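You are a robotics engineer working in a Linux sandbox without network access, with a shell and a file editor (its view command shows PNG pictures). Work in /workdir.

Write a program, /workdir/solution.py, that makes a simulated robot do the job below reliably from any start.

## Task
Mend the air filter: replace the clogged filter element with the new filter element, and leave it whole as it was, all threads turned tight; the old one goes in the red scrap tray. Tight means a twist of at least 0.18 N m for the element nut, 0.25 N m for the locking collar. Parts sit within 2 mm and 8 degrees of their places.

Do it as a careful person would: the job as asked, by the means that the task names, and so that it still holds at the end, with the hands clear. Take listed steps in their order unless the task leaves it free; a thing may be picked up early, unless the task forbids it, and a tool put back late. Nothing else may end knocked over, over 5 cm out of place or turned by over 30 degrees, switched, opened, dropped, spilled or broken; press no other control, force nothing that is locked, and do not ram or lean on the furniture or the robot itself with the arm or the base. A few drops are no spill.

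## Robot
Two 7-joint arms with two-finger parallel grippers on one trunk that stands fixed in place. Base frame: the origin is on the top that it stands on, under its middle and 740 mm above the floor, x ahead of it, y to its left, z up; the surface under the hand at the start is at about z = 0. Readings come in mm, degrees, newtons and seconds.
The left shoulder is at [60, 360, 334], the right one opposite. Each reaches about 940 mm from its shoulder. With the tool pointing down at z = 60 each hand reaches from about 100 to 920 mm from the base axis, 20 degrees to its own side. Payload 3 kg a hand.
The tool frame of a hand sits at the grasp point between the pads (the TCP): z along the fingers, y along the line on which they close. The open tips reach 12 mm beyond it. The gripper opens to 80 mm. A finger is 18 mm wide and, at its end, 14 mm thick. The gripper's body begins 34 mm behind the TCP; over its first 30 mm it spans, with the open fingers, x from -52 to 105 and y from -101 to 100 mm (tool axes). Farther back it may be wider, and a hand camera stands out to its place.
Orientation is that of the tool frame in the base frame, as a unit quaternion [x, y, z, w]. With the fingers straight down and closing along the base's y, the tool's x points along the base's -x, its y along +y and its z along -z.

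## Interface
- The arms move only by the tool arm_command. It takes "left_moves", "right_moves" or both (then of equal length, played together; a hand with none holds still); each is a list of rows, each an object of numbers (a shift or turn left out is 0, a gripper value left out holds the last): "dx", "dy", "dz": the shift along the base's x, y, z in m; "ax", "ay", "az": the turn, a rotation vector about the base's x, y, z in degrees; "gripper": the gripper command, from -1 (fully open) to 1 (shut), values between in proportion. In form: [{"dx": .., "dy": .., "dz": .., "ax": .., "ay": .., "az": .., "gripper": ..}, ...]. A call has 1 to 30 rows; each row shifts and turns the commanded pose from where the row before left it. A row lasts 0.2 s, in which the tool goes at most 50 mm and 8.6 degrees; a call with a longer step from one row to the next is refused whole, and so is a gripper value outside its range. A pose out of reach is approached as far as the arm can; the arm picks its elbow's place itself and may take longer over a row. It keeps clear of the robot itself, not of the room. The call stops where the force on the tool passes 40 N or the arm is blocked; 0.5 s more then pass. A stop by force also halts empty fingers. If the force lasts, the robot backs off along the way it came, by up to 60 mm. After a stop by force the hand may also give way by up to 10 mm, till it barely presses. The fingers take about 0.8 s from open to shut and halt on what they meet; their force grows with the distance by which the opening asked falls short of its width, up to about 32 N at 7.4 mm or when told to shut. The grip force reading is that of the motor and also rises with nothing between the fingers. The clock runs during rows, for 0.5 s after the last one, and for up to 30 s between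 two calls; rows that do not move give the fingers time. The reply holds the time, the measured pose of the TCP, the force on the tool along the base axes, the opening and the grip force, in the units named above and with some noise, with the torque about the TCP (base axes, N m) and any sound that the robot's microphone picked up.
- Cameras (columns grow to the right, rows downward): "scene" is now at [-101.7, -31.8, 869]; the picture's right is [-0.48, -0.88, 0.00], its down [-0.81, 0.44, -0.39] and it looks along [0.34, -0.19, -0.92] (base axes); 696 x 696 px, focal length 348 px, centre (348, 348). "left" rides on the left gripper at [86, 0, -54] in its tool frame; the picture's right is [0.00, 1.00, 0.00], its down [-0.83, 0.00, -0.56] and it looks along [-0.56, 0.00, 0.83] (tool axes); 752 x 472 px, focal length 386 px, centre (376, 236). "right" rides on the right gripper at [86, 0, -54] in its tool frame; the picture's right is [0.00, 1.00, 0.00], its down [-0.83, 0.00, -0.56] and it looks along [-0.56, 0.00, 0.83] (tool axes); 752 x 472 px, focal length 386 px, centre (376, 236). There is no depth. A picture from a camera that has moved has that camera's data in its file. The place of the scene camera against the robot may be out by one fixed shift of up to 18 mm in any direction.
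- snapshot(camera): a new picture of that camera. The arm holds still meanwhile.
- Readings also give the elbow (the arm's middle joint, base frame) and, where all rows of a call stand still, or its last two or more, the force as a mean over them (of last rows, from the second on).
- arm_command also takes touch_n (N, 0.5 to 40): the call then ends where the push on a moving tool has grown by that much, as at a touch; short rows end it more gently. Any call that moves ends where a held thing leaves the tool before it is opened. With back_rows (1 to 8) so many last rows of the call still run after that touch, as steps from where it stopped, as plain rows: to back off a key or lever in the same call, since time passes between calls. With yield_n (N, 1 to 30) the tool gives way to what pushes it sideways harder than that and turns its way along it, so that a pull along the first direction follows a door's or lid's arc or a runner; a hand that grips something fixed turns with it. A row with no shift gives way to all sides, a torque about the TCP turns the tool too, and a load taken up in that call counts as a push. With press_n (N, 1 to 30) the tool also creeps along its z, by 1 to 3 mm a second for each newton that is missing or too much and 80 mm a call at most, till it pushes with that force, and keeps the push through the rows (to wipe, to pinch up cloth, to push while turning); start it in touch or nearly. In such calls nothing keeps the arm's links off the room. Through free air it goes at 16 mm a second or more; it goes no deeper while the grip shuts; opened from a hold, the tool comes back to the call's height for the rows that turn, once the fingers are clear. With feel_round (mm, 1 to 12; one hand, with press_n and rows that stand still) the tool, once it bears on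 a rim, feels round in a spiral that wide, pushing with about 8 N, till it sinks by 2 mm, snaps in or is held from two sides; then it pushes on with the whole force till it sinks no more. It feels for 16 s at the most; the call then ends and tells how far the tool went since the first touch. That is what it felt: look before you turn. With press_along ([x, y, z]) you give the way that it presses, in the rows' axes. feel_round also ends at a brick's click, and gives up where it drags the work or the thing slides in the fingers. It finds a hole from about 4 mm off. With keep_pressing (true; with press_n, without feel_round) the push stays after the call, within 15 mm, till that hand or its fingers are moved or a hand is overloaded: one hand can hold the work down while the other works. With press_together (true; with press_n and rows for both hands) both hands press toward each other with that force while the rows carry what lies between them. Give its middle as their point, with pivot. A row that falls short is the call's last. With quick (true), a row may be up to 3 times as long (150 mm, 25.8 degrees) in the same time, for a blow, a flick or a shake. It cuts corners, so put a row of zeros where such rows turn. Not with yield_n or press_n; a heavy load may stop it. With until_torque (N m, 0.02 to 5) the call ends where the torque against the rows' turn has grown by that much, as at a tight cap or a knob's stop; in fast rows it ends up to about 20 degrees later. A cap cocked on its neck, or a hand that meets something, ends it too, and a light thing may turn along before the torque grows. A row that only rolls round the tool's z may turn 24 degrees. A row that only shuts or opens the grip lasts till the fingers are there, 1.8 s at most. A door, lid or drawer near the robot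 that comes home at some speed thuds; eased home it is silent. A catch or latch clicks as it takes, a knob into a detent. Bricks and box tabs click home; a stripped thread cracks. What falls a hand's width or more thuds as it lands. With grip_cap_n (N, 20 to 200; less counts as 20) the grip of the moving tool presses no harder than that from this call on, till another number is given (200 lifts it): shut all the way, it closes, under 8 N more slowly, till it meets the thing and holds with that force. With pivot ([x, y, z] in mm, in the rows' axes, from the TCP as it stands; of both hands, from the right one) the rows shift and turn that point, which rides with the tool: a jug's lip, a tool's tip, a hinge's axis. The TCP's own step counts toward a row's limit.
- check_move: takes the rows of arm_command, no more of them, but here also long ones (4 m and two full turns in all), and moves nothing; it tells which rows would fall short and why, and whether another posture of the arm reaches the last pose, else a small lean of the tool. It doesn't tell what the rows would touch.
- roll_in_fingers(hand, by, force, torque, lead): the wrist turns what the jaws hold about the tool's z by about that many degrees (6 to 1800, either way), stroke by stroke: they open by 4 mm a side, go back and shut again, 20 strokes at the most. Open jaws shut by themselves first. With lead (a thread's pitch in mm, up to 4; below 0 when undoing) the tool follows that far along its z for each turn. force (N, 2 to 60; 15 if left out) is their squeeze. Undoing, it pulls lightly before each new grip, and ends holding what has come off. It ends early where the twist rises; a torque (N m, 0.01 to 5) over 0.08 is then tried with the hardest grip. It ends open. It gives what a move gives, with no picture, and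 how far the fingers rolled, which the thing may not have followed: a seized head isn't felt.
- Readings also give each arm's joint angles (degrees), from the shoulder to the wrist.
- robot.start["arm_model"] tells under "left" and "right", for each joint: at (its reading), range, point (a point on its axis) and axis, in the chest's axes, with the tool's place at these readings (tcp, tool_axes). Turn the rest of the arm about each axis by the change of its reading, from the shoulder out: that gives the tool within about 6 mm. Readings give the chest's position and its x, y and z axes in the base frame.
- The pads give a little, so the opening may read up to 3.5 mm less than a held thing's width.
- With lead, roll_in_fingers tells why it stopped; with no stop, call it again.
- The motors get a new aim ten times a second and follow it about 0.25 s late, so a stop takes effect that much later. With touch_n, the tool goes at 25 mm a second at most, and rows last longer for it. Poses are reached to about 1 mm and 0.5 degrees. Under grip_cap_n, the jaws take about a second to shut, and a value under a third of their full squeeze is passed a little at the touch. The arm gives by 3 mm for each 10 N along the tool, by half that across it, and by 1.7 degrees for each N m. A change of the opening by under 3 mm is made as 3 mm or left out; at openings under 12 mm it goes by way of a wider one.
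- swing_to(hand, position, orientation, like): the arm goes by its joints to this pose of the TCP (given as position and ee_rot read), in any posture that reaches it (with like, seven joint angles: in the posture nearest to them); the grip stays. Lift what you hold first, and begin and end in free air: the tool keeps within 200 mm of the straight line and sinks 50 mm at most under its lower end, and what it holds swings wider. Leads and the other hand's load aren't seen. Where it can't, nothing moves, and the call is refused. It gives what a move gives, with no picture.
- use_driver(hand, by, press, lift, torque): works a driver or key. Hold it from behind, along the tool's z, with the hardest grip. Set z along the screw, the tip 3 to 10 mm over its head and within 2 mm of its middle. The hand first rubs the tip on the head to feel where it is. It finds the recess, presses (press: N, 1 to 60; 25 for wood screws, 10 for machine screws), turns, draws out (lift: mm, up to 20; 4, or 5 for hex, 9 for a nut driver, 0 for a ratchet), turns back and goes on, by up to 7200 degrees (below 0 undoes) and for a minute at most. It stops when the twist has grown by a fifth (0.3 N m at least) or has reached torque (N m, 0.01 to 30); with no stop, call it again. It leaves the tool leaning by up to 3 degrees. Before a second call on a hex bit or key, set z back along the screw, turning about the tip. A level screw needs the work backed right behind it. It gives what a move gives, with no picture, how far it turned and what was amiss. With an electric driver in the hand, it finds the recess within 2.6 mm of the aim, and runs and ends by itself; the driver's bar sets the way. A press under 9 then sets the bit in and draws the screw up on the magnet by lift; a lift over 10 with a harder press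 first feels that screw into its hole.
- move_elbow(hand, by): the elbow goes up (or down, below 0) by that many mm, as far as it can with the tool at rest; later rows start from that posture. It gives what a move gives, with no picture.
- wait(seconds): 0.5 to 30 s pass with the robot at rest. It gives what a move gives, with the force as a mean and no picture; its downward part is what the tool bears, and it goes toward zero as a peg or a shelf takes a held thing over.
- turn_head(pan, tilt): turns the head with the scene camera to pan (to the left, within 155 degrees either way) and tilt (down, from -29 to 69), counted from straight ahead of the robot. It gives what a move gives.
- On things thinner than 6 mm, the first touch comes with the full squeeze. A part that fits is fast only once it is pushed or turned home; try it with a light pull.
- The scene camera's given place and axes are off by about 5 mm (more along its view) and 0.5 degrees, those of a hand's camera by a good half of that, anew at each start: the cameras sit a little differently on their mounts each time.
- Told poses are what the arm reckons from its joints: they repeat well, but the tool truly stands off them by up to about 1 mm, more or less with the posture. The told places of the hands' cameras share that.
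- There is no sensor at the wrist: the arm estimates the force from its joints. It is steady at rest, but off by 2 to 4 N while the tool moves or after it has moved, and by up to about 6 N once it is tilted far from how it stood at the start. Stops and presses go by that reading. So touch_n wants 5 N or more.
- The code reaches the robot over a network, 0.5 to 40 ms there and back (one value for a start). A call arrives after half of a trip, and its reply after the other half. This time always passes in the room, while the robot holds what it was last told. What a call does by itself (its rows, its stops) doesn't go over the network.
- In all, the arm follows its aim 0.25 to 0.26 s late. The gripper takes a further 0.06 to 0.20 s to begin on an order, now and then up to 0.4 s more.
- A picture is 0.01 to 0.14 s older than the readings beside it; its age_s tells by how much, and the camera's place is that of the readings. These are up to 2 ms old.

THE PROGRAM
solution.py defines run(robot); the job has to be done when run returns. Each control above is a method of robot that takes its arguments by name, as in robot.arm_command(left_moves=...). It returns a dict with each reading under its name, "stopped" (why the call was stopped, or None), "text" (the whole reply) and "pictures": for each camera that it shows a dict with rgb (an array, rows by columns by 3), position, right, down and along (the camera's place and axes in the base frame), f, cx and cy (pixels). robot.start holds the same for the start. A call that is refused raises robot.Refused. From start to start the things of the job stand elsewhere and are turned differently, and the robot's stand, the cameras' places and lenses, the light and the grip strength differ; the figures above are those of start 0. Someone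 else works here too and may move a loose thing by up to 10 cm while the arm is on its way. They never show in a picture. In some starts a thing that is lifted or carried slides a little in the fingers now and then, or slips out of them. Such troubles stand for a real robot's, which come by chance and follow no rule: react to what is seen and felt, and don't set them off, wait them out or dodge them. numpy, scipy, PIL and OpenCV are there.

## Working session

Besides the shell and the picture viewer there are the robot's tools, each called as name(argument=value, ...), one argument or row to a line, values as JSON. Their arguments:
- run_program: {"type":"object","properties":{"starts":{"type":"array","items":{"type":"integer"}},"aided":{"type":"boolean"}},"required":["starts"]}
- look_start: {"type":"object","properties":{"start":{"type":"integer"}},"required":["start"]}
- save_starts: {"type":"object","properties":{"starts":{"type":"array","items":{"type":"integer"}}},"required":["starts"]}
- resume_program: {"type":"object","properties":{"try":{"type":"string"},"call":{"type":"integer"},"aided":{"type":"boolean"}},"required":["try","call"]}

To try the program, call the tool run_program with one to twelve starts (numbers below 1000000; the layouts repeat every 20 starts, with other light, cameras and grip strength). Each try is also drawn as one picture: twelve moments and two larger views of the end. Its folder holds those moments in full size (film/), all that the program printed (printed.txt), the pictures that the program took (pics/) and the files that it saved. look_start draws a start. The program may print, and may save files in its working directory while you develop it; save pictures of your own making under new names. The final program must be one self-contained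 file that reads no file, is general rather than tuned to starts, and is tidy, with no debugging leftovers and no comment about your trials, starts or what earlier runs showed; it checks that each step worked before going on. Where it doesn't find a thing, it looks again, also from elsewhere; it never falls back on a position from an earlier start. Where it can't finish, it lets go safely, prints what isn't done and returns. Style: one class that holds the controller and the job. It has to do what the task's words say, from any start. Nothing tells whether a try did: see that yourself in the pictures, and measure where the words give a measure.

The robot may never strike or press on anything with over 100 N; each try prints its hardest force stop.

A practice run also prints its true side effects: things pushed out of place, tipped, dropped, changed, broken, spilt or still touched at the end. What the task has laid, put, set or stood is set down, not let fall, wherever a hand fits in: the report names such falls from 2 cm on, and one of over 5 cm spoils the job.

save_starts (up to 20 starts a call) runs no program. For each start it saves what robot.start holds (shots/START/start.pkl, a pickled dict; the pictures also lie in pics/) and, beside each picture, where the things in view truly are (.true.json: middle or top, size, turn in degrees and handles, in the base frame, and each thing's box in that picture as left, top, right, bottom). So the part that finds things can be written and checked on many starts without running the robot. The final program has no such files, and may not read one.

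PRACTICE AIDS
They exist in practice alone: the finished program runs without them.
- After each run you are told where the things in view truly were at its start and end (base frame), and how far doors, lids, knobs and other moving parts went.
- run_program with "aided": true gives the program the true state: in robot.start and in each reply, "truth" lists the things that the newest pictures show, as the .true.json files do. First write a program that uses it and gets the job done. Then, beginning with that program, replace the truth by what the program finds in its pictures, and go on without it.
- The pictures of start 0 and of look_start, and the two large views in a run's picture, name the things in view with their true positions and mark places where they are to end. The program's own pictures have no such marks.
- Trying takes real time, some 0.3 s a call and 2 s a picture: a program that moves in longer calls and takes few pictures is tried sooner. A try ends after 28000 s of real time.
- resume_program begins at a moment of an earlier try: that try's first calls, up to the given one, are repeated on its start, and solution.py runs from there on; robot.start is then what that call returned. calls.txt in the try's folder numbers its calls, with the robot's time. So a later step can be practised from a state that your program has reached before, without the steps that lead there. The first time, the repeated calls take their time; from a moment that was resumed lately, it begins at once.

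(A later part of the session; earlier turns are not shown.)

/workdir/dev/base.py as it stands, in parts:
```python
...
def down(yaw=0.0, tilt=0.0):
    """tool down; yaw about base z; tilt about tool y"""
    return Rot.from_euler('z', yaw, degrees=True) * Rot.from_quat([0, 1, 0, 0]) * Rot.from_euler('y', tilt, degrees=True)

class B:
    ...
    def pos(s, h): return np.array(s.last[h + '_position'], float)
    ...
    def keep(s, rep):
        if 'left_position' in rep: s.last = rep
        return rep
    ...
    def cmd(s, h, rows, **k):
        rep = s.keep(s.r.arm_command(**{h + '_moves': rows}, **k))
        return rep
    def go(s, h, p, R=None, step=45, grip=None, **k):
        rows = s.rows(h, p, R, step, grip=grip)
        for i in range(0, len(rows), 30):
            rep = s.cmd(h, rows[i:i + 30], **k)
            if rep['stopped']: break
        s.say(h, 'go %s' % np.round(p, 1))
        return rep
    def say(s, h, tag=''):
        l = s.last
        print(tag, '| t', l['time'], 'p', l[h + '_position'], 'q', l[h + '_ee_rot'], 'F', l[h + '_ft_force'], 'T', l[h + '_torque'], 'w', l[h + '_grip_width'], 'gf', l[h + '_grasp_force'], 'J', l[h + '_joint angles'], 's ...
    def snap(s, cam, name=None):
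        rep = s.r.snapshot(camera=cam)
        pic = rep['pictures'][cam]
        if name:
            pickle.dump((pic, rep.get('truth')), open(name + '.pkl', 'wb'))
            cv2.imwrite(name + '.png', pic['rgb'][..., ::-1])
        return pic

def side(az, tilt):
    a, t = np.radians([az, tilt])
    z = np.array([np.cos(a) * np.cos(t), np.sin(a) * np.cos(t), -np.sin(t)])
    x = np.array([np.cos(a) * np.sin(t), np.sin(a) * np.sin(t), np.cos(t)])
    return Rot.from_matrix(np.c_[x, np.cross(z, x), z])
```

run_program(
  starts=[0],
  aided=true,
)

```text
start 0: the program ran to its end; ended at 68 s after 46 calls; force stops 0; side effects: none; picture: runs/003_start0/film.png
truly, at the start (base frame, mm): new filter element middle [292.0, -195.0, 18.0], turned 57.0 degrees; clear filter bowl middle [280.0, -40.0, 111.0], turned -90.0 degrees; slotted guard middle [280.0, -40.0, 100.0], turned -90.0 degrees; element nut middle [280.0, -40.0, 129.0], turned -90.0 degrees; locking collar middle [280.0, -40.0, 58.0], turned -90.0 degrees; scrap top [184.0, -244.0, 4.0], turned -109.0 degrees; filter leaflet middle [618.0, -143.0, 133.0], turned -92.0 degrees
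truly, at the end (base frame, mm): new filter element middle [292.0, -195.0, 18.0], turned 57.0 degrees; clear filter bowl middle [280.0, -40.0, 111.0], turned -90.0 degrees; slotted guard middle [280.0, -40.0, 100.0], turned -90.0 degrees; element nut middle [280.0, -40.0, 129.0], turned -90.0 degrees; locking collar middle [280.0, -40.0, 58.0], turned -90.0 degrees; scrap top [184.0, -244.0, 4.0], turned -109.0 degrees; red scrap tray middle [184.0, -244.0, 11.0], turned -109.0 degrees; exhaust ring middle [245.0, 342.0, 20.0], turned -90.0 degrees; fleece disc middle [322.0, 345.0, 30.0], turned -84.0 degrees; ribbed grip middle [398.0, 345.0, 54.0], turned -90.0 degrees; filter leaflet middle [618.0, -143.0, 133.0], turned -92.0 degrees; chuck middle [254.0, 410.0, 30.0], turned -90.0 degrees; housing parts board middle [320.0, 415.0, 14.0], turned -90.0 degrees; nose cone middle [334.0, 441.0, 31.0], turned -90.0 degrees; backing pad middle [398.0, 429.0, 20.0], turned -90.0 degrees
d by as much as was asked; the commanded pose now lies on the row's line, as far along as the tool got
go [280  20  60] | t 50.6 p [278.4, 21.4, 60.1] q [0.498, -0.5, 0.502, 0.5] F [-3.6, -2.7, 1.4] T [0.22, -0.01, 0.26] w 80.0 gf 0.0 J [36.5, 36.6, -5.5, 154.2, 121.2, 98.6, -7.7] stop None
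go [280  20  60] | t 51.5 p [281.4, 19.1, 60.4] q [0.535, -0.534, 0.462, 0.464] F [-3.0, -1.5, 1.4] T [0.13, 0.02, 0.21] w 80.0 gf 0.1 J [39.2, 29.9, -5.1, 156.1, 124.9, 87.3, -3.3] stop None
go [280 -70  60] | t 55.6 p [278.7, -43.8, 59.4] q [-0.532, 0.535, -0.466, -0.463] F [-3.6, 1.1, 0.2] T [-0.07, -0.01, 0.28] w 80.0 gf 0.1 J [43.6, 31.2, 0.1, 150.5, 133.9, 83.3, -1.6] stop stopped in row 18 (left hand): the force on the tool changed by as much as was asked; the commanded pose now lies on the row's line, as far along as the tool got
go [280  20  60] | t 56.6 p [280.4, 20.5, 61.0] q [0.535, -0.534, 0.463, 0.463] F [-3.0, -2.5, 0.2] T [0.1, -0.32, 0.17] w 80.0 gf 0.1 J [38.7, 29.8, -4.9, 156.4, 124.7, 87.2, -3.5] stop None
go [280  20  60] | t 57.3 p [279.7, 19.5, 59.6] q [-0.564, 0.564, -0.427, -0.426] F [-3.6, -0.5, 0.6] T [0.17, -0.29, 0.26] w 80.0 gf 0.0 J [41.3, 24.6, -4.1, 157.4, 127.7, 76.8, -0.6] stop None
go [280 -70  60] | t 61.5 p [280.0, -43.7, 59.0] q [-0.564, 0.565, -0.426, -0.426] F [-2.5, -0.2, 0.6] T [0.05, -0.1, 0.23] w 80.0 gf 0.2 J [46.4, 26.5, 0.1, 150.8, 135.9, 72.2, 1.9] stop stopped in row 18 (left hand): the force on the tool changed by as much as was asked; the commanded pose now lies on the row's line, as far along as the tool got
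go [280  20  60] | t 62.4 p [280.0, 20.2, 60.3] q [0.566, -0.564, 0.424, 0.426] F [-2.7, -3.1, 0.5] T [0.16, -0.17, 0.26] w 80.0 gf 0.0 J [41.5, 24.2, -4.2, 157.5, 127.7, 76.3, 0.0] stop None
go [280  20  60] | t 63.2 p [280.7, 20.3, 59.7] q [0.593, -0.593, 0.384, 0.386] F [-2.5, -1.8, 0.4] T [0.18, -0.1, 0.24] w 80.0 gf 0.1 J [44.2, 19.7, -3.2, 157.5, 129.8, 65.0, 3.3] stop None
go [280 -70  60] | t 67.3 p [280.1, -43.0, 60.0] q [0.593, -0.592, 0.385, 0.386] F [-2.3, 0.3, -0.2] T [-0.02, 0.11, 0.21] w 80.0 gf 0.2 J [47.7, 22.5, 1.7, 150.2, 137.0, 60.2, 5.1] stop stopped in row 18 (left hand): the force on the tool changed by as much as was asked; the commanded pose now lies on the row's line, as far along as the tool got
go [280  20  60] | t 68.3 p [279.8, 20.0, 60.4] q [-0.591, 0.595, -0.388, -0.382] F [-0.4, -2.8, -0.3] T [0.19, -0.12, 0.12] w 80.0 gf 0.0 J [43.1, 19.4, -1.9, 157.7, 130.4, 64.4, 2.2] stop None
```

```bash
cd /workdir; grep -E "^go" runs/003_start0/printed.txt | sed -E 's/ w 80.*J/ J/; s/stop stopped in row.*/STOP/' | cut -c1-190 | head -28; python3 -c "
import cv2,numpy as np,pickle
d='runs/003_start0/'
a=[cv2.imread(d+n+'.png')[::-1,::-1] for n in ['side0','side8','side16','side24']]
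cv2.imwrite('pics/a.png',cv2.resize(np.vstack([np.hstack(a[:2]),np.hstack(a[2:])]),None,fx=.7,fy=.7,interpolation=cv2.INTER_AREA))
"
```

```text
go [280  80 300] | t 3.0 p [280.0, 79.9, 300.4] q [0.709, 0.705, -0.002, 0.003] F [-1.0, -1.7, -0.2] T [0.31, -0.1, 0.01] J [52.5, -32.6, -0.7, 155.3, -0.3, 57.0, -38.2] stop None
go [280  60 125] | t 4.4 p [279.8, 60.3, 124.5] q [0.705, 0.71, 0.0, -0.003] F [-0.6, -1.8, -0.2] T [0.12, 0.23, 0.17] J [52.4, -3.9, 1.4, 161.3, 0.2, 22.9, -36.0] stop None
go [280 -10 125] | t 8.5 p [279.6, -9.8, 124.4] q [0.708, 0.706, 0.003, 0.001] F [-0.9, -1.0, 0.2] T [0.11, 0.02, -0.11] J [54.7, 4.0, 4.5, 150.9, -1.4, 25.2, -29.7] stop None
go [280  60 125] | t 9.4 p [280.0, 60.3, 125.7] q [0.708, 0.706, -0.004, 0.0] F [-1.1, -2.9, 0.1] T [0.36, -0.09, -0.04] J [51.4, -4.1, 2.4, 161.4, 1.6, 22.6, -37.9] stop None
go [280  60 110] | t 10.2 p [281.1, 59.4, 109.8] q [0.705, 0.71, 0.001, -0.002] F [-0.7, -1.2, 0.9] T [0.16, -0.01, 0.02] J [51.0, -0.7, 2.7, 160.9, -0.1, 20.0, -35.8] stop None
go [280 -10 110] | t 13.0 p [280.2, 21.4, 109.5] q [0.707, 0.708, 0.001, -0.002] F [-0.9, -1.7, -0.1] T [0.24, -0.02, 0.08] J [52.3, 3.3, 4.5, 155.4, -0.8, 21.6, -32.4] STOP
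go [280  60 110] | t 13.7 p [279.1, 59.9, 110.2] q [0.707, 0.707, 0.001, 0.002] F [-0.7, -2.1, -0.3] T [0.32, -0.07, -0.05] J [50.5, -1.0, 3.4, 161.6, -0.5, 19.1, -35.6] stop None
go [280  60 100] | t 14.4 p [280.6, 60.2, 100.1] q [0.707, 0.707, 0.002, 0.002] F [-0.7, -2.2, 0.5] T [0.27, 0.08, -0.09] J [50.2, 1.2, 3.3, 161.2, -1.2, 17.4, -35.2] stop None
go [280 -10 100] | t 16.9 p [280.2, 30.8, 99.3] q [0.706, 0.708, -0.001, -0.001] F [-0.9, 1.0, -0.7] T [0.09, 0.03, -0.18] J [51.2, 4.3, 4.8, 156.8, -0.8, 19.1, -33.2] STOP
go [280  60 100] | t 17.6 p [280.0, 60.2, 100.8] q [0.709, 0.705, -0.001, 0.0] F [-0.6, -3.5, -1.3] T [0.42, 0.05, -0.06] J [49.6, 1.1, 4.1, 161.2, 0.3, 17.7, -37.0] stop None
go [280  60  85] | t 18.3 p [280.1, 59.5, 85.1] q [0.706, 0.708, -0.001, 0.0] F [-0.1, -1.2, 0.6] T [0.3, 0.14, -0.01] J [49.5, 4.5, 4.0, 160.7, -0.8, 14.9, -35.6] stop None
go [280 -10  85] | t 20.6 p [279.7, 34.2, 84.9] q [0.707, 0.708, -0.002, 0.001] F [-0.5, 1.5, -0.1] T [0.08, 0.12, -0.13] J [50.6, 6.8, 4.9, 157.2, -1.4, 15.9, -33.1] STOP
go [280  60  85] | t 21.3 p [280.6, 59.9, 85.0] q [0.707, 0.707, 0.002, 0.001] F [-0.9, -3.4, 0.3] T [0.25, -0.12, -0.14] J [49.2, 4.5, 4.1, 160.8, -2.0, 14.7, -34.7] stop None
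go [280  60  60] | t 22.0 p [279.5, 59.6, 60.1] q [0.707, 0.708, 0.002, -0.001] F [-1.6, -1.8, 0.5] T [0.27, -0.06, 0.01] J [49.8, 10.0, 3.1, 159.9, -4.5, 10.3, -32.7] stop None
go [280 -10  60] | t 24.2 p [279.6, 34.8, 60.3] q [0.707, 0.707, 0.002, -0.001] F [-0.5, 0.0, -0.2] T [0.07, 0.09, -0.07] J [51.2, 11.9, 3.7, 156.3, -4.8, 11.9, -30.4] STOP
go [280  60  60] | t 24.9 p [280.3, 59.8, 60.4] q [0.707, 0.707, -0.002, 0.001] F [-0.6, -3.3, -0.6] T [0.41, -0.09, 0.06] J [48.1, 10.0, 4.7, 160.1, -3.3, 9.7, -34.1] stop None
go [280  60 250] | t 26.6 p [279.8, 60.2, 249.1] q [0.707, 0.707, 0.0, -0.002] F [-0.6, -2.5, -1.1] T [0.35, 0.06, 0.05] J [47.1, -24.3, 7.0, 156.7, 3.9, 47.7, -39.3] stop None
go [280  50  90] | t 31.0 p [279.8, 50.6, 89.8] q [-0.499, 0.501, -0.499, -0.501] F [-3.2, -2.1, 1.1] T [0.13, -0.04, 0.47] J [37.3, 30.0, -11.2, 159.2, 116.4, 99.0, -5.1] stop None
go [280  50  10] | t 33.7 p [279.0, 49.2, 53.2] q [0.5, -0.501, 0.498, 0.502] F [-3.7, -1.2, 1.4] T [0.28, 0.07, 0.59] J [36.2, 38.5, -9.7, 154.8, 116.8, 101.2, -8.4] STOP
go [280  50  90] | t 34.5 p [279.1, 50.0, 89.6] q [0.501, -0.5, 0.497, 0.501] F [-3.5, -0.7, 0.4] T [0.07, -0.11, 0.42] J [36.2, 29.7, -10.1, 159.4, 116.5, 98.2, -5.2] stop None
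go [280  50  90] | t 35.2 p [280.8, 49.8, 89.7] q [-0.532, 0.532, -0.468, -0.464] F [-3.6, -0.6, 0.2] T [-0.06, -0.21, 0.52] J [38.8, 23.2, -10.0, 161.6, 119.9, 88.0, -2.2] stop None
go [280  50  10] | t 38.4 p [281.1, 49.8, 45.0] q [0.535, -0.534, 0.464, 0.461] F [-3.1, -1.6, 1.0] T [0.18, -0.13, 0.37] J [38.8, 33.6, -9.6, 156.7, 120.9, 91.3, -5.9] STOP
go [280  50  90] | t 39.5 p [279.6, 51.0, 89.9] q [-0.532, 0.534, -0.463, -0.467] F [-2.9, -1.2, 0.2] T [0.07, -0.14, 0.17] J [38.7, 22.9, -10.1, 161.6, 119.2, 87.6, -1.6] stop None
go [280  50  90] | t 40.5 p [280.2, 49.7, 89.6] q [-0.564, 0.565, -0.427, -0.425] F [-2.3, -1.5, 1.4] T [0.11, -0.13, 0.13] J [41.7, 16.6, -9.1, 162.9, 122.6, 75.9, 1.9] stop None
go [280  50  10] | t 44.0 p [279.8, 48.7, 37.3] q [-0.564, 0.565, -0.427, -0.424] F [-2.5, -1.8, 0.0] T [0.17, -0.05, 0.28] J [41.6, 29.5, -8.8, 157.6, 124.4, 81.5, -3.5] STOP
go [280  50  90] | t 45.0 p [280.1, 50.5, 90.2] q [0.567, -0.565, 0.423, 0.425] F [-3.0, -1.2, 1.4] T [0.13, -0.07, 0.37] J [41.7, 16.2, -9.1, 163.0, 122.4, 75.3, 2.6] stop None
go [280  20  60] | t 46.1 p [280.6, 19.8, 60.4] q [0.499, -0.499, 0.5, 0.502] F [-3.2, -1.0, 1.5] T [0.05, 0.04, 0.41] J [37.1, 36.7, -6.0, 153.8, 121.3, 98.8, -6.8] stop None
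go [280 -70  60] | t 49.6 p [281.1, -30.3, 60.1] q [0.5, -0.499, 0.499, 0.502] F [-3.9, -0.7, 1.1] T [0.13, -0.06, 0.36] J [40.1, 36.7, -1.2, 149.9, 128.8, 94.8, -4.5] STOP
```

View /workdir/pics/a.png

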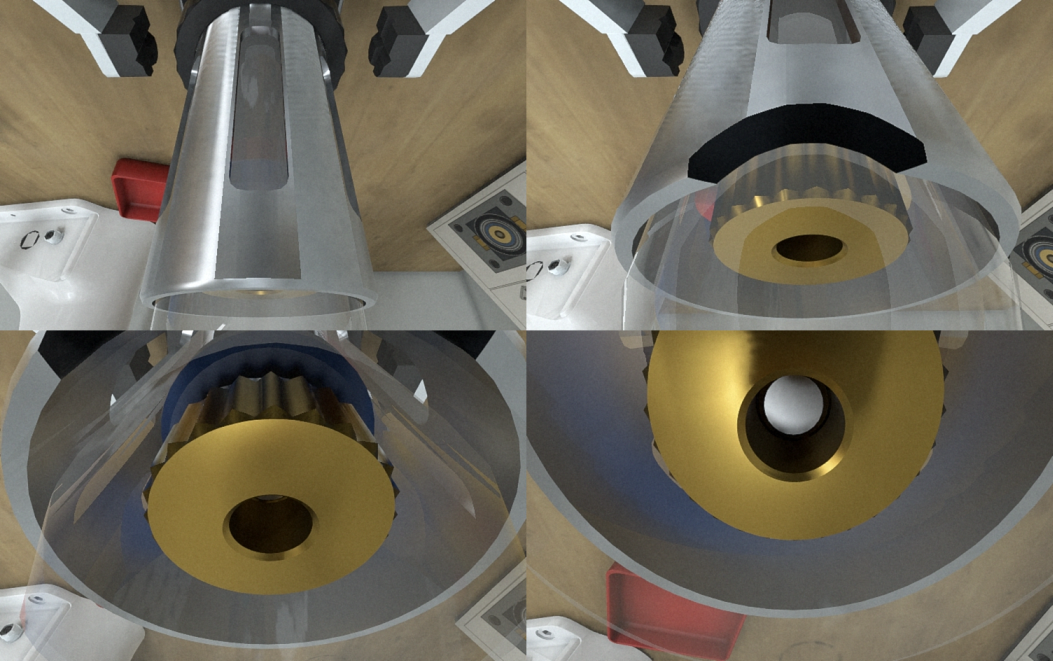

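View /workdir/runs/003_start0/sc8.png

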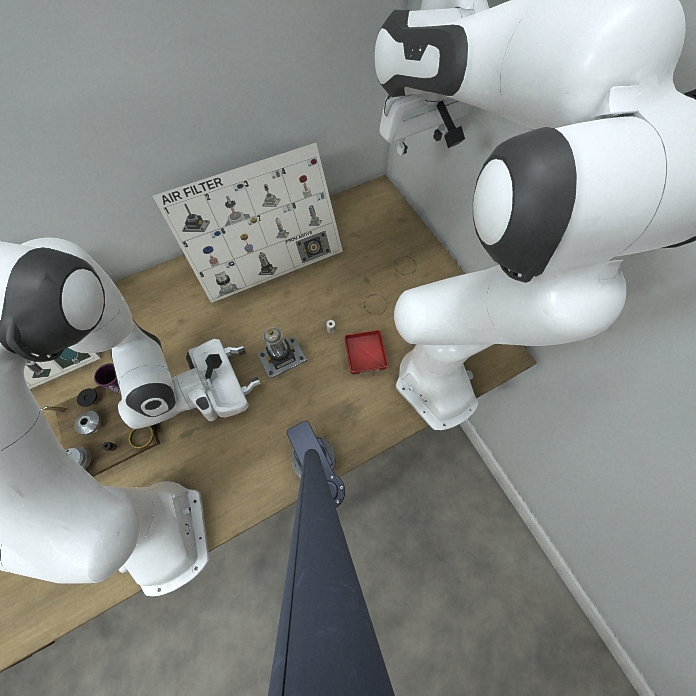

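```bash
cd /workdir; python3 - <<'EOF'
s=open('dev/base.py').read()
s=s.replace("""        print(tag, '| t', l['time'], 'p', l[h + '_position'], 'q', l[h + '_ee_rot'], 'F', l[h + '_ft_force'], 'T', l[h + '_torque'], 'w', l[h + '_grip_width'], 'gf', l[h + '_grasp_force'], 'J', l[h + '_joint angles'], 'stop', l['stopped'])""",
"""        extra = [x for x in l['text'].split('\\n') if not x.startswith(('time', 'left', 'right', 'chest', 'head', 'stopped'))]
        print(tag, '| t', l['time'], 'p', l[h + '_position'], 'F', l[h + '_ft_force'], 'T', l[h + '_torque'], 'w', l[h + '_grip_width'], 'gf', l[h + '_grasp_force'], (l['stopped'] or '')[:110], *extra)
    def tru(s, *names):
        out = {}
        for t in s.last.get('truth', []):
            if any(n in t['name'] for n in names) and 'centre' in t: out[t['name']] = t
        print('     ', '; '.join('%s %s y%s t%s' % (k.split()[-1], v['centre'], v['yaw'], v['tilt']) for k, v in out.items()))
        return out
    def grip(s, h, w, **k):
        rep = s.cmd(h, [dict(gripper=float(np.clip(1 - w / 40, -1, 1)))], **k); s.say(h, 'grip %s' % w); return rep""")
open('dev/base.py','w').write(s)
EOF
cat dev/base.py > solution.py; cat >> solution.py <<'EOF'

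def run(robot):
    b = B(robot)
    h = 'left'
    C = np.array([280, -40, 58.])
    b.go(h, [280, 100, 300], down(-90))
    R = side(-90, 14)
    rep = b.keep(robot.swing_to(hand=h, position=[280, 60, 200], orientation=list(R.as_quat()), like=[0, 40, 30, 140, 115, 60, -15]))
    def at(az, d, z=59):
        a = np.radians(az)
        return [C[0] - d * np.cos(a), C[1] - d * np.sin(a), z]
    a0, a1 = -110, -70
    b.go(h, at(a0, 60), side(a0, 14))
    b.go(h, at(a0, 2), side(a0, 14), step=10)
    robot.snapshot(camera='scene')
    for i in range(24):
        b.grip(h, 0)
        piv = C - b.pos(h); piv[2] = 0
        b.cmd(h, [dict(az=(a1 - a0) / 8)] * 8, pivot=list(piv)); b.say(h, 'turn %d' % i)
        t = b.tru('collar', 'guard', 'bowl')
        b.grip(h, 80)
        b.go(h, at(a0, 2), side(a0, 14), step=10)
    b.snap(h, 'end')
    print(b.last['text'])
EOF
```

```text
(no output)
```

run_program(
  starts=[0],
  aided=true,
)

```text
start 0: the program ran to its end; ended at 163 s after 102 calls; force stops 0; side effects: none; picture: runs/004_start0/film.png
truly, at the start (base frame, mm): new filter element middle [292.0, -195.0, 18.0], turned 57.0 degrees; clear filter bowl middle [280.0, -40.0, 111.0], turned -90.0 degrees; slotted guard middle [280.0, -40.0, 100.0], turned -90.0 degrees; element nut middle [280.0, -40.0, 129.0], turned -90.0 degrees; locking collar middle [280.0, -40.0, 58.0], turned -90.0 degrees; scrap top [184.0, -244.0, 4.0], turned -109.0 degrees; filter leaflet middle [618.0, -143.0, 133.0], turned -92.0 degrees
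truly, at the end (base frame, mm): swirl ring middle [280.0, -40.0, 65.0], turned -90.0 degrees; new filter element middle [292.0, -195.0, 18.0], turned 57.0 degrees; baffle disc middle [280.0, -40.0, 118.0], turned -90.0 degrees; clear filter bowl middle [280.0, -40.0, 111.0], turned -90.0 degrees; slotted guard middle [280.0, -40.0, 100.0], turned -90.0 degrees; element nut middle [280.0, -40.0, 129.0], turned -90.0 degrees; locking collar middle [280.0, -40.0, 62.0], turned 158.0 degrees; scrap top [184.0, -244.0, 4.0], turned -109.0 degrees; red scrap tray middle [184.0, -244.0, 11.0], turned -109.0 degrees; filter leaflet middle [618.0, -143.0, 133.0], turned -92.0 degrees; exhaust ring middle [246.0, 341.0, 20.0], turned -90.0 degrees; fleece disc middle [322.0, 345.0, 30.0], turned -90.0 degrees; ribbed grip middle [398.0, 345.0, 54.0], turned -90.0 degrees
4] w 80.0 gf 0.1 
go [280.7 -38.1  59. ] | t 144.1 p [280.2, -38.1, 58.8] F [-2.3, -2.5, 1.4] T [0.25, -0.2, 0.22] w 80.0 gf 0.1 
grip 0 | t 145.8 p [280.6, -38.1, 58.8] F [-1.3, 0.4, 2.4] T [0.32, -0.17, 0.29] w 57.6 gf 32.1 
turn 21 | t 147.9 p [279.5, -37.8, 59.0] F [-2.0, -1.5, 1.5] T [0.18, -0.15, 0.39] w 57.6 gf 32.4 
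      bowl [280.0, -40.0, 111.0] y-90.0 t0; guard [280.0, -40.0, 100.0] y-90.0 t0; collar [280.0, -40.0, 62.0] y77.0 t0
grip 80 | t 149.0 p [279.0, -38.5, 58.7] F [-2.0, -1.1, 1.7] T [0.21, -0.08, 0.3] w 79.7 gf 0.0 
go [280.7 -38.1  59. ] | t 150.7 p [281.0, -37.8, 58.8] F [-2.6, -2.3, 1.3] T [0.18, -0.18, -0.02] w 79.7 gf 0.1 
grip 0 | t 152.4 p [280.7, -37.8, 58.7] F [-2.7, -2.1, 2.0] T [0.24, -0.18, -0.01] w 57.9 gf 32.0 
turn 22 | t 154.5 p [279.2, -37.6, 58.9] F [-1.7, -0.2, 0.6] T [0.07, -0.11, 0.14] w 57.9 gf 32.0 
      bowl [280.0, -40.0, 111.0] y-90.0 t0; guard [280.0, -40.0, 100.0] y-90.0 t0; collar [280.0, -40.0, 62.0] y118.0 t0
grip 80 | t 155.4 p [279.2, -37.7, 58.9] F [-1.8, -0.8, 1.2] T [0.14, -0.09, 0.14] w 79.7 gf 0.1 
go [280.7 -38.1  59. ] | t 156.9 p [281.2, -38.5, 58.7] F [-2.7, -1.4, 1.3] T [0.08, -0.04, 0.22] w 79.7 gf 0.0 
grip 0 | t 158.5 p [280.6, -38.2, 58.8] F [-2.2, -1.9, 1.0] T [0.06, 0.03, 0.14] w 58.2 gf 31.9 
turn 23 | t 160.7 p [279.5, -38.2, 58.9] F [-3.0, -1.3, 0.6] T [0.14, -0.07, 0.14] w 58.2 gf 31.7 
      bowl [280.0, -40.0, 111.0] y-90.0 t0; guard [280.0, -40.0, 100.0] y-90.0 t0; collar [280.0, -40.0, 62.0] y158.0 t0
grip 80 | t 161.6 p [279.6, -38.2, 59.0] F [-2.4, -1.5, 0.5] T [0.12, -0.09, 0.11] w 80.0 gf 0.1 
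go [280.7 -38.1  59. ] | t 163.3 p [280.6, -38.5, 58.5] F [-2.9, -0.8, 0.1] T [-0.07, -0.13, 0.27] w 80.0 gf 0.2 
time: 163.3
left_position: [280.6, -38.5, 58.5]
left_ee_rot: [-0.45, 0.646, -0.351, -0.507]
left_ft_force: [-2.9, -0.8, 0.1]
left_torque: [-0.07, -0.13, 0.27]
left_grip_width: 80.0
left_grasp_force: 0.2
left_joint angles: [39.7, 30.3, -0.1, 143.3, 107.5, 74.1, 6.5]
left_elbow: [236.8, 212.8, 564.9]
right_position: [440.3, -505.2, 362.6]
right_ee_rot: [0.001, 1.0, 0.0, 0.001]
right_ft_force: [-0.4, 0.0, 0.5]
right_torque: [0.03, 0.02, 0.06]
right_grip_width: 80.0
right_grasp_force: 0.1
right_joint angles: [-20.8, -26.0, -0.1, 140.6, 0.0, 65.4, -20.8]
right_elbow: [-0.1, -336.8, 653.9]
left joints allow a turn about the tool's z of: [220.0, -110.0]
chest position: [-0.2, 0.0, 333.9]
chest axes: [[1.0, 0.0, 0.0], [0.0, 1.0, 0.0], [0.0, 0.0, 1.0]]
head pan, tilt: [-28.5, 67.1]
```

```bash
cd /workdir; grep -A1 -E "^turn" runs/004_start0/printed.txt | grep -v '^--' | sed -E 's/.*collar/  collar/' | paste - - | cut -c1-170; cat runs/004_start0/calls.txt | sed -n '1,12p;55,70p' | paste -s
```

```text
turn 0 | t 13.3 p [279.7, -38.0, 58.9] F [-3.4, 0.9, 2.6] T [0.27, 0.14, 0.23] w 58.2 gf 32.0 	  collar [280.0, -40.0, 58.0] y-50.0 t0
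turn 1 | t 19.8 p [279.4, -38.1, 59.6] F [-1.3, -0.6, 4.1] T [0.17, -0.2, 0.17] w 57.9 gf 31.9 	  collar [280.0, -40.0, 59.0] y-10.0 t0
turn 2 | t 25.8 p [279.7, -38.8, 59.2] F [-6.1, -2.0, 1.2] T [0.29, -0.21, 0.14] w 57.6 gf 32.3 	  collar [280.0, -40.0, 59.0] y30.0 t0
turn 3 | t 32.4 p [279.4, -37.9, 60.2] F [-2.1, -0.1, 6.6] T [0.29, -0.01, 0.28] w 57.9 gf 31.4 	  collar [280.0, -40.0, 59.0] y71.0 t0
turn 4 | t 38.8 p [279.6, -38.1, 59.5] F [-5.1, -3.9, 0.9] T [0.26, 0.13, 0.34] w 58.2 gf 31.2 	  collar [280.0, -40.0, 59.0] y111.0 t0
turn 5 | t 45.4 p [279.2, -37.6, 59.0] F [-2.5, -2.2, 1.4] T [-0.12, -0.18, 0.45] w 58.2 gf 31.5 	  collar [280.0, -40.0, 59.0] y152.0 t0
turn 6 | t 52.0 p [279.5, -38.2, 59.0] F [-1.9, 0.0, 1.3] T [-0.03, -0.01, 0.2] w 57.9 gf 31.4 	  collar [280.0, -40.0, 59.0] y-168.0 t0
turn 7 | t 58.1 p [279.3, -37.5, 58.9] F [-2.8, 1.0, 3.4] T [0.4, 0.01, 0.28] w 57.6 gf 31.5 	  collar [280.0, -40.0, 60.0] y-127.0 t0
turn 8 | t 64.7 p [279.8, -38.9, 59.1] F [-3.7, -4.9, 2.2] T [0.05, -0.13, 0.39] w 57.9 gf 31.7 	  collar [280.0, -40.0, 60.0] y-87.0 t0
turn 9 | t 70.9 p [279.4, -37.9, 59.6] F [-1.3, -1.2, 3.9] T [0.25, -0.25, 0.23] w 58.2 gf 31.8 	  collar [280.0, -40.0, 60.0] y-47.0 t0
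turn 10 | t 77.3 p [279.7, -38.6, 58.7] F [-3.0, -2.9, 0.9] T [0.0, -0.06, 0.29] w 58.2 gf 31.5 	  collar [280.0, -40.0, 60.0] y-6.0 t0
turn 11 | t 83.7 p [279.6, -38.0, 59.4] F [-3.8, -0.6, 5.6] T [0.3, 0.01, 0.4] w 57.6 gf 32.0 	  collar [280.0, -40.0, 60.0] y34.0 t0
turn 12 | t 90.4 p [279.3, -38.0, 59.1] F [-3.2, -0.7, -0.1] T [-0.3, 0.02, 0.14] w 57.6 gf 31.2 	  collar [280.0, -40.0, 60.0] y75.0 t0
turn 13 | t 96.8 p [279.5, -38.3, 59.2] F [-0.6, -1.9, 2.3] T [0.23, 0.09, 0.26] w 57.9 gf 32.4 	  collar [280.0, -40.0, 61.0] y115.0 t0
turn 14 | t 103.3 p [279.2, -37.9, 59.3] F [-2.4, -1.3, 0.5] T [-0.12, 0.17, 0.39] w 58.2 gf 31.5 	  collar [280.0, -40.0, 61.0] y155.0 t0
turn 15 | t 109.7 p [279.8, -38.4, 58.5] F [-2.5, -1.2, 2.1] T [0.24, -0.3, 0.2] w 57.9 gf 31.4 	  collar [280.0, -40.0, 61.0] y-165.0 t0
turn 16 | t 116.3 p [279.6, -38.5, 59.0] F [-1.3, 1.1, 0.7] T [0.04, -0.15, 0.17] w 57.6 gf 31.4 	  collar [280.0, -40.0, 61.0] y-124.0 t0
turn 17 | t 122.5 p [279.7, -38.6, 58.8] F [-2.8, -3.6, 1.2] T [0.03, 0.02, 0.15] w 57.6 gf 32.4 	  collar [280.0, -40.0, 61.0] y-84.0 t0
turn 18 | t 129.0 p [279.4, -38.2, 58.6] F [-2.8, -1.4, 1.6] T [0.15, 0.09, 0.18] w 58.2 gf 32.0 	  collar [280.0, -40.0, 61.0] y-44.0 t0
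turn 19 | t 135.0 p [279.4, -38.0, 59.3] F [-2.7, -1.5, 0.7] T [0.07, -0.1, 0.22] w 58.2 gf 31.5 	  collar [280.0, -40.0, 62.0] y-4.0 t0
turn 20 | t 141.4 p [279.5, -38.3, 59.0] F [0.5, -1.1, 1.4] T [0.19, 0.03, 0.27] w 57.9 gf 32.1 	  collar [280.0, -40.0, 62.0] y37.0 t0
turn 21 | t 147.9 p [279.5, -37.8, 59.0] F [-2.0, -1.5, 1.5] T [0.18, -0.15, 0.39] w 57.6 gf 32.4 	  collar [280.0, -40.0, 62.0] y77.0 t0
turn 22 | t 154.5 p [279.2, -37.6, 58.9] F [-1.7, -0.2, 0.6] T [0.07, -0.11, 0.14] w 57.9 gf 32.0 	  collar [280.0, -40.0, 62.0] y118.0 t0
turn 23 | t 160.7 p [279.5, -38.2, 58.9] F [-3.0, -1.3, 0.6] T [0.14, -0.07, 0.14] w 58.2 gf 31.7 	  collar [280.0, -40.0, 62.0] y158.0 t0
1 3.0 s arm_command	2 6.4 s swing_to	3 7.8 s arm_command	4 9.5 s arm_command	5 9.5 s snapshot	6 11.2 s arm_command	7 13.3 s arm_command	8 14.4 s arm_command	9 16.1 s arm_command	10 17.7 s arm_command	11 19.8 s arm_command	12 20.8 s arm_command	55 90.4 s arm_command	56 91.5 s arm_command	57 93.0 s arm_command	58 94.6 s arm_command	59 96.8 s arm_command	60 97.9 s arm_command	61 99.6 s arm_command	62 101.2 s arm_command	63 103.3 s arm_command	64 104.4 s arm_command	65 106.0 s arm_command	66 107.6 s arm_command	67 109.7 s arm_command	68 110.8 s arm_command	69 112.5 s arm_command	70 114.2 s arm_command
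```

View /workdir/runs/004_start0/film/11_163s.png

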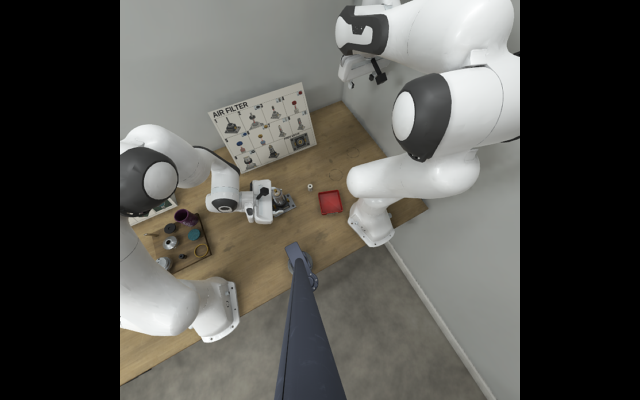

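```bash
cd /workdir; cat dev/base.py > solution.py; cat >> solution.py <<'EOF'

def run(robot):
    b = B(robot)
    h = 'left'
    C = np.array([280, -40, 58.])
    def at(az, d, z=61):
        a = np.radians(az)
        return [C[0] - d * np.cos(a), C[1] - d * np.sin(a), z]
    a0, a1 = -110, -70
    b.go(h, at(a0, 2), side(a0, 14), step=10)
    for i in range(24):
        b.grip(h, 0)
        piv = C - b.pos(h); piv[2] = 0
        b.cmd(h, [dict(az=(a1 - a0) / 8)] * 8, pivot=list(piv)); b.say(h, 'turn %d' % i)
        t = b.tru('collar', 'guard', 'bowl')
        f0 = b.last[h + '_ft_force'][2]; z0 = b.pos(h)[2]
        b.cmd(h, [dict(dz=0.001)] * 4, touch_n=6); b.say(h, 'pull')
        t = b.tru('collar', 'guard', 'bowl')
        if not b.last['stopped'] and abs(b.last[h + '_ft_force'][2] - f0) < 4 and b.pos(h)[2] > z0 + 3:
            break
        b.cmd(h, [dict(dz=(z0 - b.pos(h)[2]) / 1000)])
        b.grip(h, 80)
        b.go(h, at(a0, 2), side(a0, 14), step=10)
    b.snap(h, 'end')
    for i in range(4):
        b.cmd(h, [dict(dz=0.002)] * 3, touch_n=8); b.say(h, 'pull')
        t = b.tru('collar', 'guard', 'bowl')
    b.snap(h, 'end2')
EOF
```

```text
(no output)
```

resume_program(
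  try="004_start0",
  call=101,
  aided=true,
)

```text
start 0: the program ran to its end; ended at 190 s after 22 calls; force stops 0; side effects: lf collar is still touched; picture: runs/005_start0/film.png
truly, at the start (base frame, mm): new filter element middle [292.0, -195.0, 18.0], turned 57.0 degrees; clear filter bowl middle [280.0, -40.0, 111.0], turned -90.0 degrees; slotted guard middle [280.0, -40.0, 100.0], turned -90.0 degrees; element nut middle [280.0, -40.0, 129.0], turned -90.0 degrees; locking collar middle [280.0, -40.0, 58.0], turned -90.0 degrees; scrap top [184.0, -244.0, 4.0], turned -109.0 degrees; filter leaflet middle [618.0, -143.0, 133.0], turned -92.0 degrees
truly, at the end (base frame, mm): swirl ring middle [280.0, -40.0, 65.0], turned -90.0 degrees; new filter element middle [292.0, -195.0, 18.0], turned 57.0 degrees; baffle disc middle [280.0, -40.0, 118.0], turned -90.0 degrees; clear filter bowl middle [280.0, -40.0, 111.0], turned -90.0 degrees; slotted guard middle [280.0, -40.0, 100.0], turned -90.0 degrees; element nut middle [280.0, -40.0, 129.0], turned -90.0 degrees; locking collar middle [280.0, -40.0, 91.0], turned -81.0 degrees; clogged filter element middle [280.0, -40.0, 88.0], turned -90.0 degrees; scrap top [184.0, -244.0, 4.0], turned -109.0 degrees; red scrap tray middle [184.0, -244.0, 11.0], turned -109.0 degrees; filter leaflet middle [618.0, -143.0, 133.0], turned -92.0 degrees; exhaust ring middle [246.0, 341.0, 20.0], turned -90.0 degrees; fleece disc middle [322.0, 345.0, 30.0], turned -90.0 degrees; ribbed grip middle [398.0, 345.0, 54.0], turned -90.0 degrees
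ar [280.0, -40.0, 63.0] y-161.0 t0
grip 80 | t 170.5 p [279.4, -37.9, 61.1] F [-2.0, -0.9, 1.9] T [0.24, -0.15, 0.1] w 80.0 gf 0.1 
go [280.7 -38.1  61. ] | t 172.2 p [280.8, -38.5, 61.1] F [-2.0, -1.9, 0.1] T [0.13, -0.15, 0.02] w 80.0 gf 0.0 
grip 0 | t 173.8 p [280.5, -38.6, 61.1] F [-3.5, -1.7, 1.2] T [0.19, -0.21, 0.23] w 57.9 gf 31.7 
turn 1 | t 175.9 p [279.6, -38.4, 61.0] F [-5.2, -4.9, 0.7] T [0.1, -0.07, 0.25] w 57.9 gf 32.2 
      bowl [280.0, -40.0, 111.0] y-90.0 t0; guard [280.0, -40.0, 100.0] y-90.0 t0; collar [280.0, -40.0, 63.0] y-121.0 t0
pull | t 177.2 p [279.6, -38.4, 61.0] F [-5.0, -2.7, 0.8] T [0.11, -0.04, 0.27] w 57.9 gf 32.3 stopped in row 3 (left hand): the force on the tool changed by as much as was asked; the commanded pose now li
      bowl [280.0, -40.0, 111.0] y-90.0 t0; guard [280.0, -40.0, 100.0] y-90.0 t0; collar [280.0, -40.0, 63.0] y-121.0 t0
grip 80 | t 178.8 p [279.7, -38.3, 60.9] F [-2.5, -1.0, 1.2] T [0.14, -0.17, 0.22] w 80.0 gf 0.0 
go [280.7 -38.1  61. ] | t 180.5 p [280.9, -38.2, 61.4] F [-2.5, -2.5, 0.3] T [0.02, -0.01, 0.14] w 80.0 gf 0.0 
grip 0 | t 182.1 p [280.4, -38.2, 61.3] F [-2.0, -3.0, 0.4] T [0.06, -0.04, 0.07] w 57.6 gf 31.7 
turn 2 | t 184.2 p [279.9, -38.0, 61.3] F [-2.9, -2.3, 1.8] T [0.31, 0.04, 0.19] w 57.6 gf 32.0 
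      bowl [280.0, -40.0, 111.0] y-90.0 t0; guard [280.0, -40.0, 100.0] y-90.0 t0; collar [280.0, -40.0, 63.0] y-81.0 t0
pull | t 185.6 p [279.4, -38.4, 65.0] F [-2.6, -0.8, 1.0] T [0.23, -0.02, 0.19] w 57.6 gf 31.5 
      bowl [280.0, -40.0, 111.0] y-90.0 t0; guard [280.0, -40.0, 100.0] y-90.0 t0; collar [280.0, -40.0, 66.0] y-81.0 t0
pull | t 186.8 p [279.6, -39.0, 71.1] F [-2.4, -0.2, 0.7] T [0.2, -0.03, 0.1] w 57.6 gf 32.1 
      bowl [280.0, -40.0, 111.0] y-90.0 t0; guard [280.0, -40.0, 100.0] y-90.0 t0; collar [280.0, -40.0, 72.0] y-81.0 t0
pull | t 187.9 p [279.5, -38.5, 77.2] F [-3.0, -1.6, -0.2] T [0.22, -0.07, 0.23] w 57.6 gf 31.7 
      bowl [280.0, -40.0, 111.0] y-90.0 t0; guard [280.0, -40.0, 100.0] y-90.0 t0; collar [280.0, -40.0, 78.0] y-81.0 t0
pull | t 189.0 p [279.6, -38.5, 83.3] F [-3.9, -0.3, 0.2] T [0.2, -0.06, 0.21] w 57.6 gf 31.5 
      bowl [280.0, -40.0, 111.0] y-90.0 t0; guard [280.0, -40.0, 100.0] y-90.0 t0; collar [280.0, -40.0, 85.0] y-81.0 t0
pull | t 190.1 p [279.9, -38.3, 89.3] F [-3.0, -1.3, 0.8] T [0.26, -0.01, 0.19] w 57.6 gf 31.3 
      bowl [280.0, -40.0, 111.0] y-90.0 t0; guard [280.0, -40.0, 100.0] y-90.0 t0; collar [280.0, -40.0, 91.0] y-81.0 t0
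```

```bash
cd /workdir; cat dev/base.py > solution.py; cat >> solution.py <<'EOF'

def run(robot):
    b = B(robot)
    h = 'left'
    C = np.array([280, -40, 58.])
    # look with right hand while left lifts collar
    r = 'right'
    b.go(r, [280, -200, 300], down(90))
    b.go(r, [280, -150, 150], down(90, -15))
    b.snap(r, 'r0')
    b.go(h, b.pos(h) + [0, 0, 40], step=5); b.tru('collar', 'guard', 'bowl')
    b.snap(r, 'r1')
    b.go(h, b.pos(h) + [0, 0, 60], step=5); b.tru('collar', 'guard', 'bowl')
    b.snap(r, 'r2')
    b.snap(h, 'l2')
    b.go(h, [280, 100, 200], side(-80, 14))
    b.go(r, [280, -135, 110], down(90, -25))
    b.snap(r, 'r3')
    b.go(r, [280, -135, 150], down(90, -25))
    b.snap(r, 'r4')
    b.go(r, [280, -150, 300], down(90))
EOF
```

```text
(no output)
```

resume_program(
  try="005_start0",
  call=122,
  aided=true,
)

```text
start 0: the program ran to its end; ended at 205 s after 14 calls; force stops 0; side effects: lf collar is still touched; picture: runs/006_start0/film.png
truly, at the start (base frame, mm): new filter element middle [292.0, -195.0, 18.0], turned 57.0 degrees; clear filter bowl middle [280.0, -40.0, 111.0], turned -90.0 degrees; slotted guard middle [280.0, -40.0, 100.0], turned -90.0 degrees; element nut middle [280.0, -40.0, 129.0], turned -90.0 degrees; locking collar middle [280.0, -40.0, 58.0], turned -90.0 degrees; scrap top [184.0, -244.0, 4.0], turned -109.0 degrees; filter leaflet middle [618.0, -143.0, 133.0], turned -92.0 degrees
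truly, at the end (base frame, mm): new filter element middle [292.0, -195.0, 18.0], turned 57.0 degrees; element seal middle [280.0, -40.0, 110.0], turned -90.0 degrees; baffle disc middle [280.0, -40.0, 118.0], turned -90.0 degrees; clear filter bowl middle [280.0, -40.0, 111.0], turned -90.0 degrees; slotted guard middle [280.0, -40.0, 100.0], turned -90.0 degrees; element nut middle [280.0, -40.0, 129.0], turned -90.0 degrees; locking collar middle [280.0, 99.0, 200.0], turned -91.0 degrees; clogged filter element middle [280.0, -40.0, 88.0], turned -90.0 degrees; scrap top [184.0, -244.0, 4.0], turned -109.0 degrees; fleece disc middle [322.0, 345.0, 30.0], turned -90.0 degrees; exhaust ring middle [246.0, 341.0, 20.0], turned -90.0 degrees; ribbed grip middle [398.0, 345.0, 54.0], turned -90.0 degrees; red scrap tray middle [184.0, -244.0, 11.0], turned -109.0 degrees; chuck middle [254.0, 410.0, 30.0], turned -90.0 degrees; housing parts board middle [320.0, 415.0, 14.0], turned -90.0 degrees; nose cone middle [334.0, 441.0, 31.0], turned -90.0 degrees
go [ 280 -200  300] | t 193.2 p [279.3, -200.4, 299.8] F [-0.9, -1.4, -0.5] T [0.2, -0.06, 0.27] w 80.0 gf 0.0 
go [ 280 -150  150] | t 194.8 p [280.8, -150.1, 150.5] F [-0.5, -1.5, -0.6] T [0.06, -0.19, 0.1] w 80.0 gf 0.1 
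go [279.7 -38.2 129.1] | t 197.0 p [280.5, -38.2, 129.1] F [-3.6, -0.2, 0.6] T [0.04, -0.13, 0.11] w 57.6 gf 31.7 
      bowl [280.0, -40.0, 111.0] y-90.0 t0; guard [280.0, -40.0, 100.0] y-90.0 t0; collar [281.0, -40.0, 130.0] y-81.0 t0
go [280.5 -38.2 189.1] | t 200.0 p [279.8, -38.3, 189.5] F [-2.0, -0.9, 0.6] T [0.02, -0.09, 0.17] w 57.9 gf 31.8 
      bowl [280.0, -40.0, 111.0] y-90.0 t0; guard [280.0, -40.0, 100.0] y-90.0 t0; collar [280.0, -40.0, 190.0] y-81.0 t0
go [280 100 200] | t 201.4 p [280.3, 100.0, 199.6] F [-3.9, -1.0, 0.4] T [-0.02, -0.3, 0.42] w 57.9 gf 32.6 
go [ 280 -135  110] | t 202.3 p [279.7, -134.2, 109.5] F [-0.9, -0.8, -0.5] T [0.2, -0.22, 0.1] w 80.0 gf 0.0 
go [ 280 -135  150] | t 203.2 p [280.5, -135.7, 150.6] F [0.3, -0.8, 0.3] T [-0.04, 0.07, 0.0] w 80.0 gf 0.1 
go [ 280 -150  300] | t 204.7 p [280.1, -150.4, 300.1] F [-0.3, -0.1, -0.5] T [0.13, -0.05, 0.05] w 80.0 gf 0.1
```

```bash
cd /workdir; cat > dev/mont.py <<'EOF'
import sys,cv2,numpy as np
# usage: mont.py dir out cols scale crop(x0,y0,x1,y1 or -) names...
d,out,cols,sc,crop=sys.argv[1:6]; cols=int(cols); sc=float(sc)
ims=[]
for n in sys.argv[6:]:
    a=cv2.imread(f'{d}/{n}.png')
    if a.shape[0]==472: a=np.ascontiguousarray(a[::-1,::-1])
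    if crop!='-':
        x0,y0,x1,y1=map(int,crop.split(',')); a=a[y0:y1,x0:x1]
    a=cv2.resize(a,None,fx=sc,fy=sc,interpolation=cv2.INTER_AREA if sc<1 else cv2.INTER_CUBIC)
    cv2.putText(a,n[-22:],(3,14),0,.45,(0,255,255),1); ims.append(a)
H=max(a.shape[0] for a in ims);W=max(a.shape[1] for a in ims)
ims=[np.pad(a,((0,H-a.shape[0]),(0,W-a.shape[1]),(0,0))) for a in ims]
while len(ims)%cols: ims.append(ims[0]*0)
cv2.imwrite(out,np.vstack([np.hstack(ims[i:i+cols]) for i in range(0,len(ims),cols)]))
EOF
python3 dev/mont.py runs/006_start0 pics/a.png 3 1 200,0,560,472 r0 r1 r2 r3 r4 l2
```

```text
(no output)
```

View /workdir/pics/a.png

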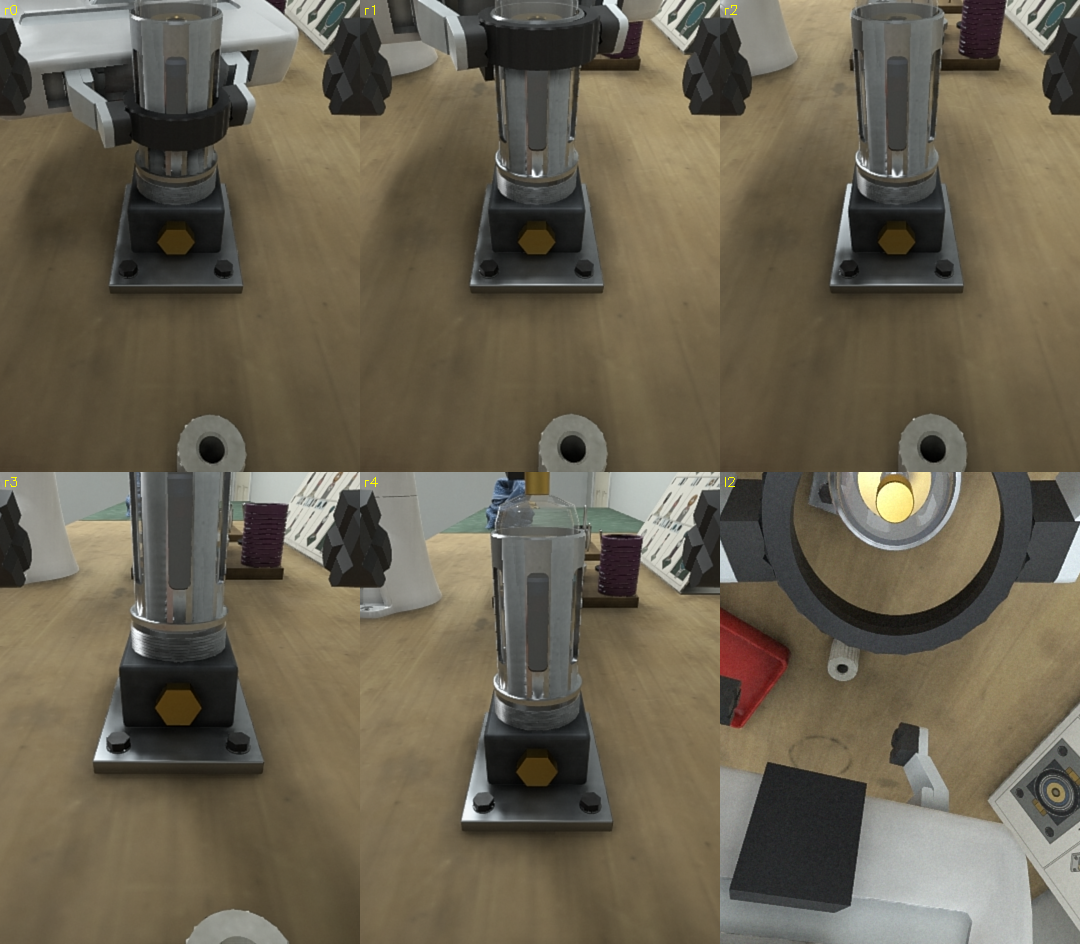

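```bash
cd /workdir; cat dev/base.py > solution.py; cat >> solution.py <<'EOF'

def run(robot):
    b = B(robot)
    h = 'left'; r = 'right'
    b.cmd(h, [dict(dz=-0.001)] * 6, touch_n=6); b.say(h, 'lower'); b.tru('collar')
    b.grip(h, 80); b.tru('collar')
    b.go(h, [262, 10, 70], side(-70, 14))
    b.go(h, [280, 60, 220], side(-90, 14))
    rep = b.keep(robot.swing_to(hand=h, position=[280, 0, 280], orientation=list(down(-45).as_quat()), like=[50, -20, 0, 150, 0, 50, 0]))
    print(b.last['left_joint angles'])
    b.go(r, [280, -200, 300], down(90))
    b.go(r, [280, -240, 150], down(90, -30))
    b.go(h, [280, -40, 200], down(-45))
    b.go(h, [280, -40, 152], down(-45), step=10)
    b.grip(h, 0)
    b.snap(r, 'r0'); b.snap(h, 'l0')
    for i in range(4):
        b.go(h, b.pos(h) + [0, 0, 4], step=2); b.tru('collar', 'guard', 'bowl')
    b.snap(r, 'r1')
    b.go(h, [280, -40, 260], step=5); b.tru('collar', 'guard', 'bowl')
    b.snap(r, 'r2'); b.snap(h, 'l2')
    b.go(h, [280, 140, 260], step=20); b.tru('collar', 'guard', 'bowl')
    b.go(h, [280, 140, 115], step=20); b.tru('collar', 'guard', 'bowl')
    b.go(h, [280, 140, 90], step=2, touch_n=6); b.tru('collar', 'guard', 'bowl')
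    b.grip(h, 80); b.tru('collar', 'guard', 'bowl')
    b.go(h, [280, 140, 250], step=20)
    b.go(r, [280, -135, 100], down(90, -25))
    b.snap(r, 'r3')
    b.go(r, [280, -135, 150], down(90, -25))
    b.snap(r, 'r4')
    b.go(r, [280, -200, 300], down(90))
    b.go(h, [280, -40, 200], down(-45))
    b.snap(h, 'l3')
    for t in robot.snapshot(camera=h)['truth']: print(t)
EOF
```

```text
(no output)
```

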